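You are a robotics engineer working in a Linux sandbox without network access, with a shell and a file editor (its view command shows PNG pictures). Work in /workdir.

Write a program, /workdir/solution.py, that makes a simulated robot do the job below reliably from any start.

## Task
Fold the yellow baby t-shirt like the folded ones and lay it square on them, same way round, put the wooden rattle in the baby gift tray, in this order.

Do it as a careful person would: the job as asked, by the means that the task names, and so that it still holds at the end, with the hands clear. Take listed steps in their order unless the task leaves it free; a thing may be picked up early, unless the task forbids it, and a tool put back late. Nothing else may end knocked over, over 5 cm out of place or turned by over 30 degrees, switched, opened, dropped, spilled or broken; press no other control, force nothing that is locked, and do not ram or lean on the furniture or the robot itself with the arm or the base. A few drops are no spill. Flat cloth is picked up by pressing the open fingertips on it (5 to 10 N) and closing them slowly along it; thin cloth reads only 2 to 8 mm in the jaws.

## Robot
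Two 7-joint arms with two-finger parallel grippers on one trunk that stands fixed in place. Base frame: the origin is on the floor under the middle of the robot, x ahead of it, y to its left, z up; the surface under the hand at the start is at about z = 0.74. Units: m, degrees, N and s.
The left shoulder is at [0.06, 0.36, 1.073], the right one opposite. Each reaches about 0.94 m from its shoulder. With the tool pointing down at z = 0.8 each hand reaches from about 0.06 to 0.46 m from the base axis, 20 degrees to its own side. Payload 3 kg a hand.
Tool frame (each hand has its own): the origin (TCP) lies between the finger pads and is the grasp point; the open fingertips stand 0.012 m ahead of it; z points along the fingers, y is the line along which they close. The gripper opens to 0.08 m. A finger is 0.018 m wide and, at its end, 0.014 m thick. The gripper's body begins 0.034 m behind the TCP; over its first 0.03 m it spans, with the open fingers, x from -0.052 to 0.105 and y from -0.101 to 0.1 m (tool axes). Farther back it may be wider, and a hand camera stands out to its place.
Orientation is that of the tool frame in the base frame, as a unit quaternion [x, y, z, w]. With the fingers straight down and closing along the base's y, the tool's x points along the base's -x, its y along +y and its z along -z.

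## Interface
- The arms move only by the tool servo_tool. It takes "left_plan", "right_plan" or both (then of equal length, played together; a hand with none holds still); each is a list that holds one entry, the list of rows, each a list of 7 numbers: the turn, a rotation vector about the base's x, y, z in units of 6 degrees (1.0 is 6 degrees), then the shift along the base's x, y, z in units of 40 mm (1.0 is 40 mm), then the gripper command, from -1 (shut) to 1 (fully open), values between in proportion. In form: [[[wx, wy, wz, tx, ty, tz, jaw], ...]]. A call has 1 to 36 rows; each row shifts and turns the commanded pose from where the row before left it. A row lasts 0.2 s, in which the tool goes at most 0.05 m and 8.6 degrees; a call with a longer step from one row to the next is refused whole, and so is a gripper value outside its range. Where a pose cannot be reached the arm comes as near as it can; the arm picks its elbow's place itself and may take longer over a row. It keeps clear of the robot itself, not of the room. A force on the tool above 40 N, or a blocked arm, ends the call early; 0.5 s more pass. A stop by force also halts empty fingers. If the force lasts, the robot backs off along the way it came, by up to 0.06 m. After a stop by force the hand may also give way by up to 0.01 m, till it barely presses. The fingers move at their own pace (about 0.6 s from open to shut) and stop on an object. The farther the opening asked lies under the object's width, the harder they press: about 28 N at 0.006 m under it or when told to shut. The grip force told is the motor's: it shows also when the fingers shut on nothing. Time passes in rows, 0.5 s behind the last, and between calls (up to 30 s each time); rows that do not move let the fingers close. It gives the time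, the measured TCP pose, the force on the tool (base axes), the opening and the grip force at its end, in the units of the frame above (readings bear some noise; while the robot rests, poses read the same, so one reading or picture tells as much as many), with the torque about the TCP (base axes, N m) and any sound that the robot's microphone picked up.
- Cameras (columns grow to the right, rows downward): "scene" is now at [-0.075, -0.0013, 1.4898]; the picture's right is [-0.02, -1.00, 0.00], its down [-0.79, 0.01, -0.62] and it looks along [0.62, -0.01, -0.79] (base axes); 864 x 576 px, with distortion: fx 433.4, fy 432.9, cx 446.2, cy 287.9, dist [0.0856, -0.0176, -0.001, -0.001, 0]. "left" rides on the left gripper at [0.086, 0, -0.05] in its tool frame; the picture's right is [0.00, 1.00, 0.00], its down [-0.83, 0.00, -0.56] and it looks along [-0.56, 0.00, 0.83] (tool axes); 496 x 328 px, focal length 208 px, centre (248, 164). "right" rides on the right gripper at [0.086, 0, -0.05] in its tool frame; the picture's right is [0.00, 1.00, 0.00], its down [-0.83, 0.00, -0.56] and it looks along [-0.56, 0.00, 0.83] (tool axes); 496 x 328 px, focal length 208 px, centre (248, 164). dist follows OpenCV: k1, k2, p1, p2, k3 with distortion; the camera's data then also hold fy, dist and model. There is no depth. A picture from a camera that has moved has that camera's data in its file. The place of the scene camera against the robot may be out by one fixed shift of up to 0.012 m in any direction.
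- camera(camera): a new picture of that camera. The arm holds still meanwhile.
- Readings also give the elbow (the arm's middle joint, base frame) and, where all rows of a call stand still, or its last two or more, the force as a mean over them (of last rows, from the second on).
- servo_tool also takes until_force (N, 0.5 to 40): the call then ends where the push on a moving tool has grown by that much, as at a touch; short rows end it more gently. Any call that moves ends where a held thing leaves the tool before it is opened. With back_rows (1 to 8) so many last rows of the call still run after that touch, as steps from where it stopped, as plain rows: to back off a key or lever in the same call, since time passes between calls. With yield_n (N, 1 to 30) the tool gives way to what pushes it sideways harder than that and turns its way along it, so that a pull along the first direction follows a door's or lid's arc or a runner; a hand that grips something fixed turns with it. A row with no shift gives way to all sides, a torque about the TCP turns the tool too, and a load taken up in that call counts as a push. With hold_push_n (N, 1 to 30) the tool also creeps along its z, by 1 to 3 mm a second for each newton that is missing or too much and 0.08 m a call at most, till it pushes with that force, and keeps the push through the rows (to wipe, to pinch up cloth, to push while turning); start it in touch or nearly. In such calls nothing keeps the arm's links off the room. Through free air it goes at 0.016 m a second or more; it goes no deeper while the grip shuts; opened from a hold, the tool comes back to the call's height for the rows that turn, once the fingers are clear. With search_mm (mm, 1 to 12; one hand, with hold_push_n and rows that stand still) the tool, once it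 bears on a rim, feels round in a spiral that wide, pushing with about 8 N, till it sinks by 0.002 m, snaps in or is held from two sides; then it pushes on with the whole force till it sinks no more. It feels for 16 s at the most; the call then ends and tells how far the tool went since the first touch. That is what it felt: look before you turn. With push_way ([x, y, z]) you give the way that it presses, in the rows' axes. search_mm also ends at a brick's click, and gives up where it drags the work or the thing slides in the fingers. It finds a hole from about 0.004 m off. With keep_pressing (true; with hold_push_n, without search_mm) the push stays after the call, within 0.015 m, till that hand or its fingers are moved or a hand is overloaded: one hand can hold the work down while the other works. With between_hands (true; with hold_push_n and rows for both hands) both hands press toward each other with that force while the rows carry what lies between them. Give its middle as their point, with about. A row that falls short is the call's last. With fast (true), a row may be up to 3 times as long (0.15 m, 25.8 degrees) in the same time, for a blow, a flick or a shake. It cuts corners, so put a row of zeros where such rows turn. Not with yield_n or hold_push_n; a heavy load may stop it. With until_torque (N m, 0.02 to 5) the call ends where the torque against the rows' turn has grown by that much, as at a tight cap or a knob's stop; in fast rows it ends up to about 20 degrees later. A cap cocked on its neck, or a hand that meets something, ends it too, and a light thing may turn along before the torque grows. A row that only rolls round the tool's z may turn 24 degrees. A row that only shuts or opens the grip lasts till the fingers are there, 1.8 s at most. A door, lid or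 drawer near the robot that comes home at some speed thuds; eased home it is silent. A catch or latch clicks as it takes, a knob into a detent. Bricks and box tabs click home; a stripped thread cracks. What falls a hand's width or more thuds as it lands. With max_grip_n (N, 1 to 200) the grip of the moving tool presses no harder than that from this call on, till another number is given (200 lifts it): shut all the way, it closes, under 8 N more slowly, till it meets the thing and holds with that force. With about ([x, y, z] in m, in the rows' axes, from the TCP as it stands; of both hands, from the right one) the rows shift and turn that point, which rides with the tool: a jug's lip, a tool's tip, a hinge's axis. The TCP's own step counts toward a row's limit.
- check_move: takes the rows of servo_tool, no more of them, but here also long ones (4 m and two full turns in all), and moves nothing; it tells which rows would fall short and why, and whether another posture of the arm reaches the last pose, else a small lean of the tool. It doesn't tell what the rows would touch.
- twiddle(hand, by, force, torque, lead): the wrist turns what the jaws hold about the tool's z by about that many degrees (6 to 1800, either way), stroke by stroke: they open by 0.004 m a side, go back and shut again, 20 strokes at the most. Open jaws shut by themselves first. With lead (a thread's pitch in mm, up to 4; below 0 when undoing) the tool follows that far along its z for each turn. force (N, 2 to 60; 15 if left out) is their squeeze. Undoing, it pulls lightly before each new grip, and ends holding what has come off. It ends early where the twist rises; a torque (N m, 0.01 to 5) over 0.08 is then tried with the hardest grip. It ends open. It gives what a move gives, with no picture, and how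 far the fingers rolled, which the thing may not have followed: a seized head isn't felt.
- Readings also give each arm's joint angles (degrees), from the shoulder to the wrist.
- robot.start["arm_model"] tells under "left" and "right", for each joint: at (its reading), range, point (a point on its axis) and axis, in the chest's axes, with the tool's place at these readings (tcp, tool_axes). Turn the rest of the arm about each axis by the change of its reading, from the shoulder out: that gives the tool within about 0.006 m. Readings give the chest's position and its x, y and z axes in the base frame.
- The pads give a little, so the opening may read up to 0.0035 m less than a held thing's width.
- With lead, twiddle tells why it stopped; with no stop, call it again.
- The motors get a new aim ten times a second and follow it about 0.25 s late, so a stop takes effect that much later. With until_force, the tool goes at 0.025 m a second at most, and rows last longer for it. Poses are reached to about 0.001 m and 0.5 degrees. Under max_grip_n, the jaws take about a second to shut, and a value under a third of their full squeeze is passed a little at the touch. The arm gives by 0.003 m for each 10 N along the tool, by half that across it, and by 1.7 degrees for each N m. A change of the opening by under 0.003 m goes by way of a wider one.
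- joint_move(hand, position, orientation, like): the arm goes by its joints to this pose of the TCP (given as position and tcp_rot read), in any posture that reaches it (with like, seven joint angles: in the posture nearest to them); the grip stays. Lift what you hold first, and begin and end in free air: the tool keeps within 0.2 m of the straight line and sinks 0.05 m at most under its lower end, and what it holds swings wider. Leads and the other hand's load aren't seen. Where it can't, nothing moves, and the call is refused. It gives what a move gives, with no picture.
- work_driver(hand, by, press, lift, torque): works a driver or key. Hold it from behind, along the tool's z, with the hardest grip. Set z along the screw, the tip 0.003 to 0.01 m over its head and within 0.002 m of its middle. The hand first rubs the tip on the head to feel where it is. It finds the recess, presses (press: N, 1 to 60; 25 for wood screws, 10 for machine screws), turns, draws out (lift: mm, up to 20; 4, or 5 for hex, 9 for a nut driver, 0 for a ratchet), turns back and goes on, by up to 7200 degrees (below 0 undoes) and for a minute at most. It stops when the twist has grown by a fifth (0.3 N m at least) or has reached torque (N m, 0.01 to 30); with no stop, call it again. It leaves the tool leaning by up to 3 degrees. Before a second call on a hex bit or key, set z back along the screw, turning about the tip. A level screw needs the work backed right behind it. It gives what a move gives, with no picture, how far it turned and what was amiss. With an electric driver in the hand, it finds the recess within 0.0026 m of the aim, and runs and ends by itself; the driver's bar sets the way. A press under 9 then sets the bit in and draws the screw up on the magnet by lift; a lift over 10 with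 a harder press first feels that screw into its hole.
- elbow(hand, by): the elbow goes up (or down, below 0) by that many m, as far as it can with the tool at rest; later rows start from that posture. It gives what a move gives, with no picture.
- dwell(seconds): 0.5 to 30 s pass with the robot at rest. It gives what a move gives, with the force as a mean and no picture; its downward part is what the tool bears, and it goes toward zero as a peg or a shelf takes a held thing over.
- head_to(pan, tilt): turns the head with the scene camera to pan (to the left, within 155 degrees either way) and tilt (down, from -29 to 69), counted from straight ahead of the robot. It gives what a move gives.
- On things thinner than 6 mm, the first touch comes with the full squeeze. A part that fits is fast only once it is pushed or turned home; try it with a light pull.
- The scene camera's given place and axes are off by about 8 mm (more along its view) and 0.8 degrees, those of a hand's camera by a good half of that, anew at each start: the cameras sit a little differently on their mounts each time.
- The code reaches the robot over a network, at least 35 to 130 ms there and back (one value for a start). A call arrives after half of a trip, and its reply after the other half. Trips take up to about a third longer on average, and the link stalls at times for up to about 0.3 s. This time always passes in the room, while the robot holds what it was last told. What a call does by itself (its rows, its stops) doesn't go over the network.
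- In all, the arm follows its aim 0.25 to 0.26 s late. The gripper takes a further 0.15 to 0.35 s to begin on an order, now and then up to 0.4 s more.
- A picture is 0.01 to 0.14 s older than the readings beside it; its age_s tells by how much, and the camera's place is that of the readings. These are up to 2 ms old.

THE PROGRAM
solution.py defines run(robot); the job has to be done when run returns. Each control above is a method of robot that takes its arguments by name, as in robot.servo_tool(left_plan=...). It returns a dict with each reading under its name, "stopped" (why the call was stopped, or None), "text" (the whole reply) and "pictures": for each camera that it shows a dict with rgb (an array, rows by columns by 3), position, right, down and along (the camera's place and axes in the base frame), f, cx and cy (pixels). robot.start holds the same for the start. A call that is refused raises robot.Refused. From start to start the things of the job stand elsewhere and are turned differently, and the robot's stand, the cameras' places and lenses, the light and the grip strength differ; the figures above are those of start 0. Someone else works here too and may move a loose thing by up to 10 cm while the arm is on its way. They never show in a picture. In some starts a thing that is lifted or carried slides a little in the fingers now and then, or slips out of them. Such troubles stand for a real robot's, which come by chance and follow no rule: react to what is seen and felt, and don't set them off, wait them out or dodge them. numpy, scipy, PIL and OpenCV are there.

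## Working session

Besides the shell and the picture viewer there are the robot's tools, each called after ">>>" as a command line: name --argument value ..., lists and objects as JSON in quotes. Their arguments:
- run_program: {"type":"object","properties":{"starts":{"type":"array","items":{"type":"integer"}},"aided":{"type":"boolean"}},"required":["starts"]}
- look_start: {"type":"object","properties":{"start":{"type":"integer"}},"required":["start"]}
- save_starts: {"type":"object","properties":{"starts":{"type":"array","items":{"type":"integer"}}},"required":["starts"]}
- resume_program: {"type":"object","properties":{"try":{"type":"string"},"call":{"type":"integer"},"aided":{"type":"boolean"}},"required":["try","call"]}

Start 0 reads:
time: 0.0
left_position: [0.5839, 0.2941, 1.0589]
left_tcp_rot: [0.001, 1.0, 0.0, 0.0]
left_wrist_force: [-1.0, -0.4, 0.2]
left_ft_torque: [0.01, 0.02, 0.02]
left_grip_width: 0.08
left_grasp_force: 0.1
left_joint angles: [4.4, -2.6, 2.7, 123.5, 0.1, 59.1, 7.0]
left_elbow: [0.1297, 0.3517, 1.3917]
right_position: [0.5642, -0.2495, 0.9918]
right_tcp_rot: [0.0, 1.0, 0.0, 0.0]
right_wrist_force: [0.4, 0.4, -0.4]
right_ft_torque: [0.0, 0.03, 0.02]
right_grip_width: 0.0801
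right_grasp_force: 0.0
right_joint angles: [7.1, 0.4, 5.3, 130.7, 0.0, 49.0, 12.4]
right_elbow: [0.1424, -0.3439, 1.3906]
chest position: [-0.0, 0.0, 1.073]
chest axes: [[1.0, -0.0004, 0.0], [0.0004, 1.0, 0.0], [0.0, 0.0, 1.0]]
head pan, tilt: [-0.9, 51.9]
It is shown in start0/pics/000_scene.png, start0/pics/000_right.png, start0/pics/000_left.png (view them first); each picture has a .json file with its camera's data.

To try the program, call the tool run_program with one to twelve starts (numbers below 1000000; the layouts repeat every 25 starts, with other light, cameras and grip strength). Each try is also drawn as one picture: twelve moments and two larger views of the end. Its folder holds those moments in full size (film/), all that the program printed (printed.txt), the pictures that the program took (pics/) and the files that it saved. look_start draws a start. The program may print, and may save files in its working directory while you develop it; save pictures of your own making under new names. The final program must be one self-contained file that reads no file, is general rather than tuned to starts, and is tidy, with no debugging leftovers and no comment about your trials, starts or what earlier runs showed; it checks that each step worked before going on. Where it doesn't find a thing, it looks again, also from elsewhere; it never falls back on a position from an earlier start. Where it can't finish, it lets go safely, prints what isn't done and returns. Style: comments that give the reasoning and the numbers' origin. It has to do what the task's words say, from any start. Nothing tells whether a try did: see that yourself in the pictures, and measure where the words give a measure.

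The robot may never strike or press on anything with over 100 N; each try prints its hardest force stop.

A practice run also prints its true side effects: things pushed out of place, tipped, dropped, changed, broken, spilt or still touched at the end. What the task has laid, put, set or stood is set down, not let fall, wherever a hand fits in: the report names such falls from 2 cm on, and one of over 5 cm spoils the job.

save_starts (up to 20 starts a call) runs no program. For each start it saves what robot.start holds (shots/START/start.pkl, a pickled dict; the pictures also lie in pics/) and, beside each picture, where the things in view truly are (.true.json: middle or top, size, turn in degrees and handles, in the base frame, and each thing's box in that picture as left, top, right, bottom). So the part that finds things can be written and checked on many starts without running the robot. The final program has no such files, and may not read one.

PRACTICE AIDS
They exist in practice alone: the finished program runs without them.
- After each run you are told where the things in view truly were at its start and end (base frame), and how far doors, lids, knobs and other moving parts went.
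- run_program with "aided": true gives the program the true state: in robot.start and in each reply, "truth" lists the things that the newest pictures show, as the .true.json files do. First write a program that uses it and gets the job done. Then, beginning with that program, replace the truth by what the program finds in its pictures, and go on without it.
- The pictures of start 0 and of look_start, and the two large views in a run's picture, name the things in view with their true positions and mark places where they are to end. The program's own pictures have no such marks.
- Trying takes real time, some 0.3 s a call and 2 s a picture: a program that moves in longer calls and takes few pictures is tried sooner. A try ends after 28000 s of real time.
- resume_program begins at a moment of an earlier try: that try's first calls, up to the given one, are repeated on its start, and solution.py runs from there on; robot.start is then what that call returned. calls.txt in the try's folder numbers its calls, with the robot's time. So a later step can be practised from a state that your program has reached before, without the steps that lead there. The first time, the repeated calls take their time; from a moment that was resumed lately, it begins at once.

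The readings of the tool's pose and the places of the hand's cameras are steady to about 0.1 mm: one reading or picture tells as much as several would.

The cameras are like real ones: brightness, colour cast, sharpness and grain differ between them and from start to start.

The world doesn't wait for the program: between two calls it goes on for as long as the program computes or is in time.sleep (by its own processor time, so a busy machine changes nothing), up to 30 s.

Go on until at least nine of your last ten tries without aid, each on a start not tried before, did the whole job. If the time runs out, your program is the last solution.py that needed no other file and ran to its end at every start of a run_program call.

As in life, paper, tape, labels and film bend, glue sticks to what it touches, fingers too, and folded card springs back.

```bash
cd /workdir; ls -laR . | head -50; cat start0/pics/*.json; nproc; free -g; python3 -c "import cv2, scipy, numpy; print(cv2.__version__, scipy.__version__, numpy.__version__)"
```

```text
.:
total 16
drwxr-xr-x  4 agent agent 4096 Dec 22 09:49 .
drwxr-xr-x 22 root  root  4096 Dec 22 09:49 ..
drwxr-xr-x  2 agent agent 4096 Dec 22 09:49 pics
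drwxr-xr-x  3 agent agent 4096 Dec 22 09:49 start0

./pics:
total 8
drwxr-xr-x 2 agent agent 4096 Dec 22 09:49 .
drwxr-xr-x 4 agent agent 4096 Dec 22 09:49 ..

./start0:
total 12
drwxr-xr-x 3 agent agent 4096 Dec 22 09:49 .
drwxr-xr-x 4 agent agent 4096 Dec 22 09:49 ..
drwxr-xr-x 2 agent agent 4096 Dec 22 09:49 pics

./start0/pics:
total 1124
drwxr-xr-x 2 agent agent   4096 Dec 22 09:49 .
drwxr-xr-x 3 agent agent   4096 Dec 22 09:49 ..
-rw-r--r-- 1 agent agent    194 Jan  1  1970 000_left.json
-rw-r--r-- 1 agent agent 233455 Jan  1  1970 000_left.png
-rw-r--r-- 1 agent agent    193 Jan  1  1970 000_right.json
-rw-r--r-- 1 agent agent 235943 Jan  1  1970 000_right.png
-rw-r--r-- 1 agent agent    277 Jan  1  1970 000_scene.json
-rw-r--r-- 1 agent agent 656710 Jan  1  1970 000_scene.png
{"position": [0.4978, 0.294, 1.1096], "right": [0.0018, 1.0, 0.0015], "down": [0.8276, -0.0023, 0.5612], "along": [0.5612, 0.0002, -0.8276], "f": 208.0, "cx": 248.0, "cy": 164.0, "age_s": 0.016}{"position": [0.4786, -0.2493, 1.0422], "right": [0.0018, 1.0, 0.0012], "down": [0.8277, -0.0022, 0.5611], "along": [0.5611, -0.0, -0.8277], "f": 208.0, "cx": 248.0, "cy": 164.0, "age_s": 0.03}{"position": [-0.075, -0.0013, 1.4898], "right": [-0.016, -0.9999, 0.0], "down": [-0.7873, 0.0126, -0.6164], "along": [0.6163, -0.0098, -0.7874], "f": 433.4, "cx": 446.2, "cy": 287.9, "fy": 432.9, "dist": [0.0856, -0.0176, -0.001, -0.001, 0], "model": "radial", "age_s": 0.044}2
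               total        used        free      shared  buff/cache   available
Mem:               3           0           3           0           0           3
Swap:              0           0           0
4.12.0 1.16.1 2.3.5
```

View /workdir/start0/pics/000_scene.png

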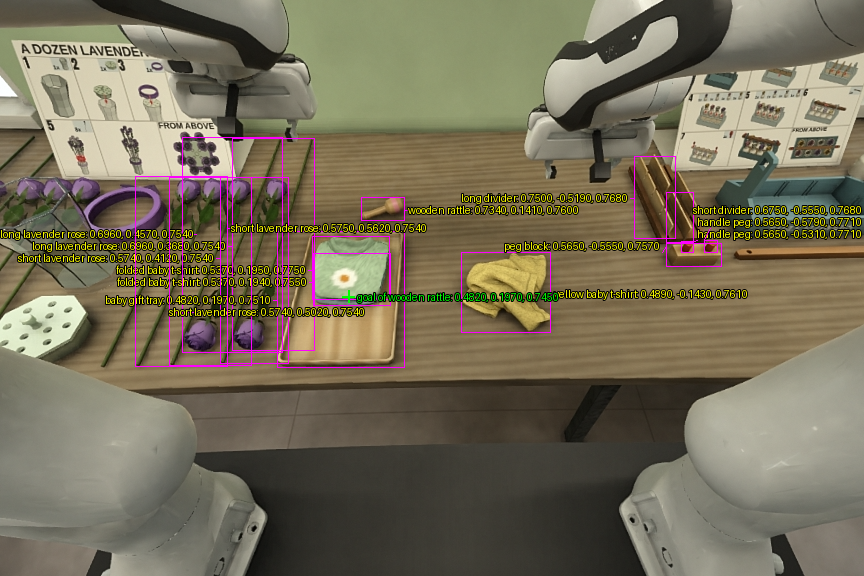

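View /workdir/start0/pics/000_left.png

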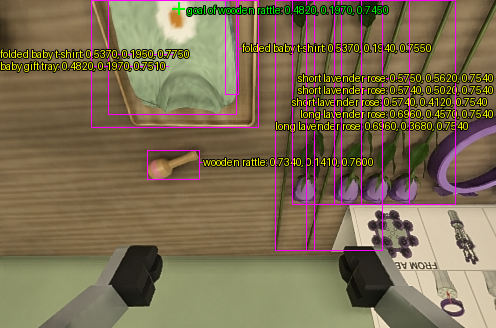

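View /workdir/start0/pics/000_right.png

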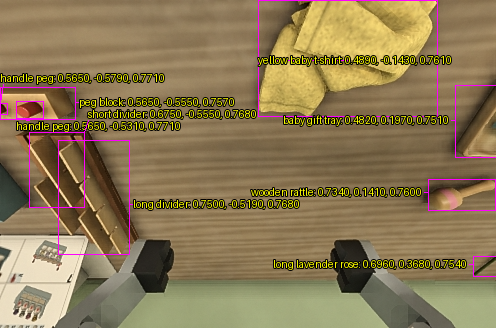

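>>> save_starts --starts '[0,1,2,3,4,5,6,7,8,9,10,11,12,13,14]'

```text
shots/0: start.pkl, pics/000_scene.true.json, pics/000_right.true.json, pics/000_left.true.json
shots/1: start.pkl, pics/000_scene.true.json, pics/000_right.true.json, pics/000_left.true.json
shots/2: start.pkl, pics/000_scene.true.json, pics/000_right.true.json, pics/000_left.true.json
shots/3: start.pkl, pics/000_scene.true.json, pics/000_right.true.json, pics/000_left.true.json
shots/4: start.pkl, pics/000_scene.true.json, pics/000_right.true.json, pics/000_left.true.json
shots/5: start.pkl, pics/000_scene.true.json, pics/000_right.true.json, pics/000_left.true.json
shots/6: start.pkl, pics/000_scene.true.json, pics/000_right.true.json, pics/000_left.true.json
shots/7: start.pkl, pics/000_scene.true.json, pics/000_right.true.json, pics/000_left.true.json
shots/8: start.pkl, pics/000_scene.true.json, pics/000_right.true.json, pics/000_left.true.json
shots/9: start.pkl, pics/000_scene.true.json, pics/000_right.true.json, pics/000_left.true.json
shots/10: start.pkl, pics/000_scene.true.json, pics/000_right.true.json, pics/000_left.true.json
shots/11: start.pkl, pics/000_scene.true.json, pics/000_right.true.json, pics/000_left.true.json
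shots/12: start.pkl, pics/000_scene.true.json, pics/000_right.true.json, pics/000_left.true.json
shots/13: start.pkl, pics/000_scene.true.json, pics/000_right.true.json, pics/000_left.true.json
shots/14: start.pkl, pics/000_scene.true.json, pics/000_right.true.json, pics/000_left.true.json
```

>>> look_start --start 1

```text
time: 0.0
left_position: [0.5522, 0.3072, 1.0206]
left_tcp_rot: [0.0, 1.0, 0.0, 0.0]
left_wrist_force: [-0.1, 0.1, -1.3]
left_ft_torque: [0.02, -0.02, 0.01]
left_grip_width: 0.08
left_grasp_force: 0.2
left_joint angles: [2.8, -5.5, 3.2, 132.9, 0.4, 52.6, 5.8]
left_elbow: [0.1093, 0.3512, 1.3963]
right_position: [0.4974, -0.185, 1.0432]
right_tcp_rot: [0.0, 1.0, 0.0, 0.0]
right_wrist_force: [0.6, 0.2, -0.6]
right_ft_torque: [-0.01, -0.01, 0.0]
right_grip_width: 0.08
right_grasp_force: 0.0
right_joint angles: [14.9, -11.2, 6.8, 135.5, 1.6, 55.6, 20.6]
right_elbow: [0.0763, -0.3472, 1.3978]
chest position: [-0.0, -0.0002, 1.073]
chest axes: [[1.0, -0.0004, 0.0], [0.0004, 1.0, 0.0], [0.0, 0.0, 1.0]]
head pan, tilt: [7.4, 46.9]
pictures: runs/002_start1/pics/000_scene.png, runs/002_start1/pics/000_right.png, runs/002_start1/pics/000_left.png
```

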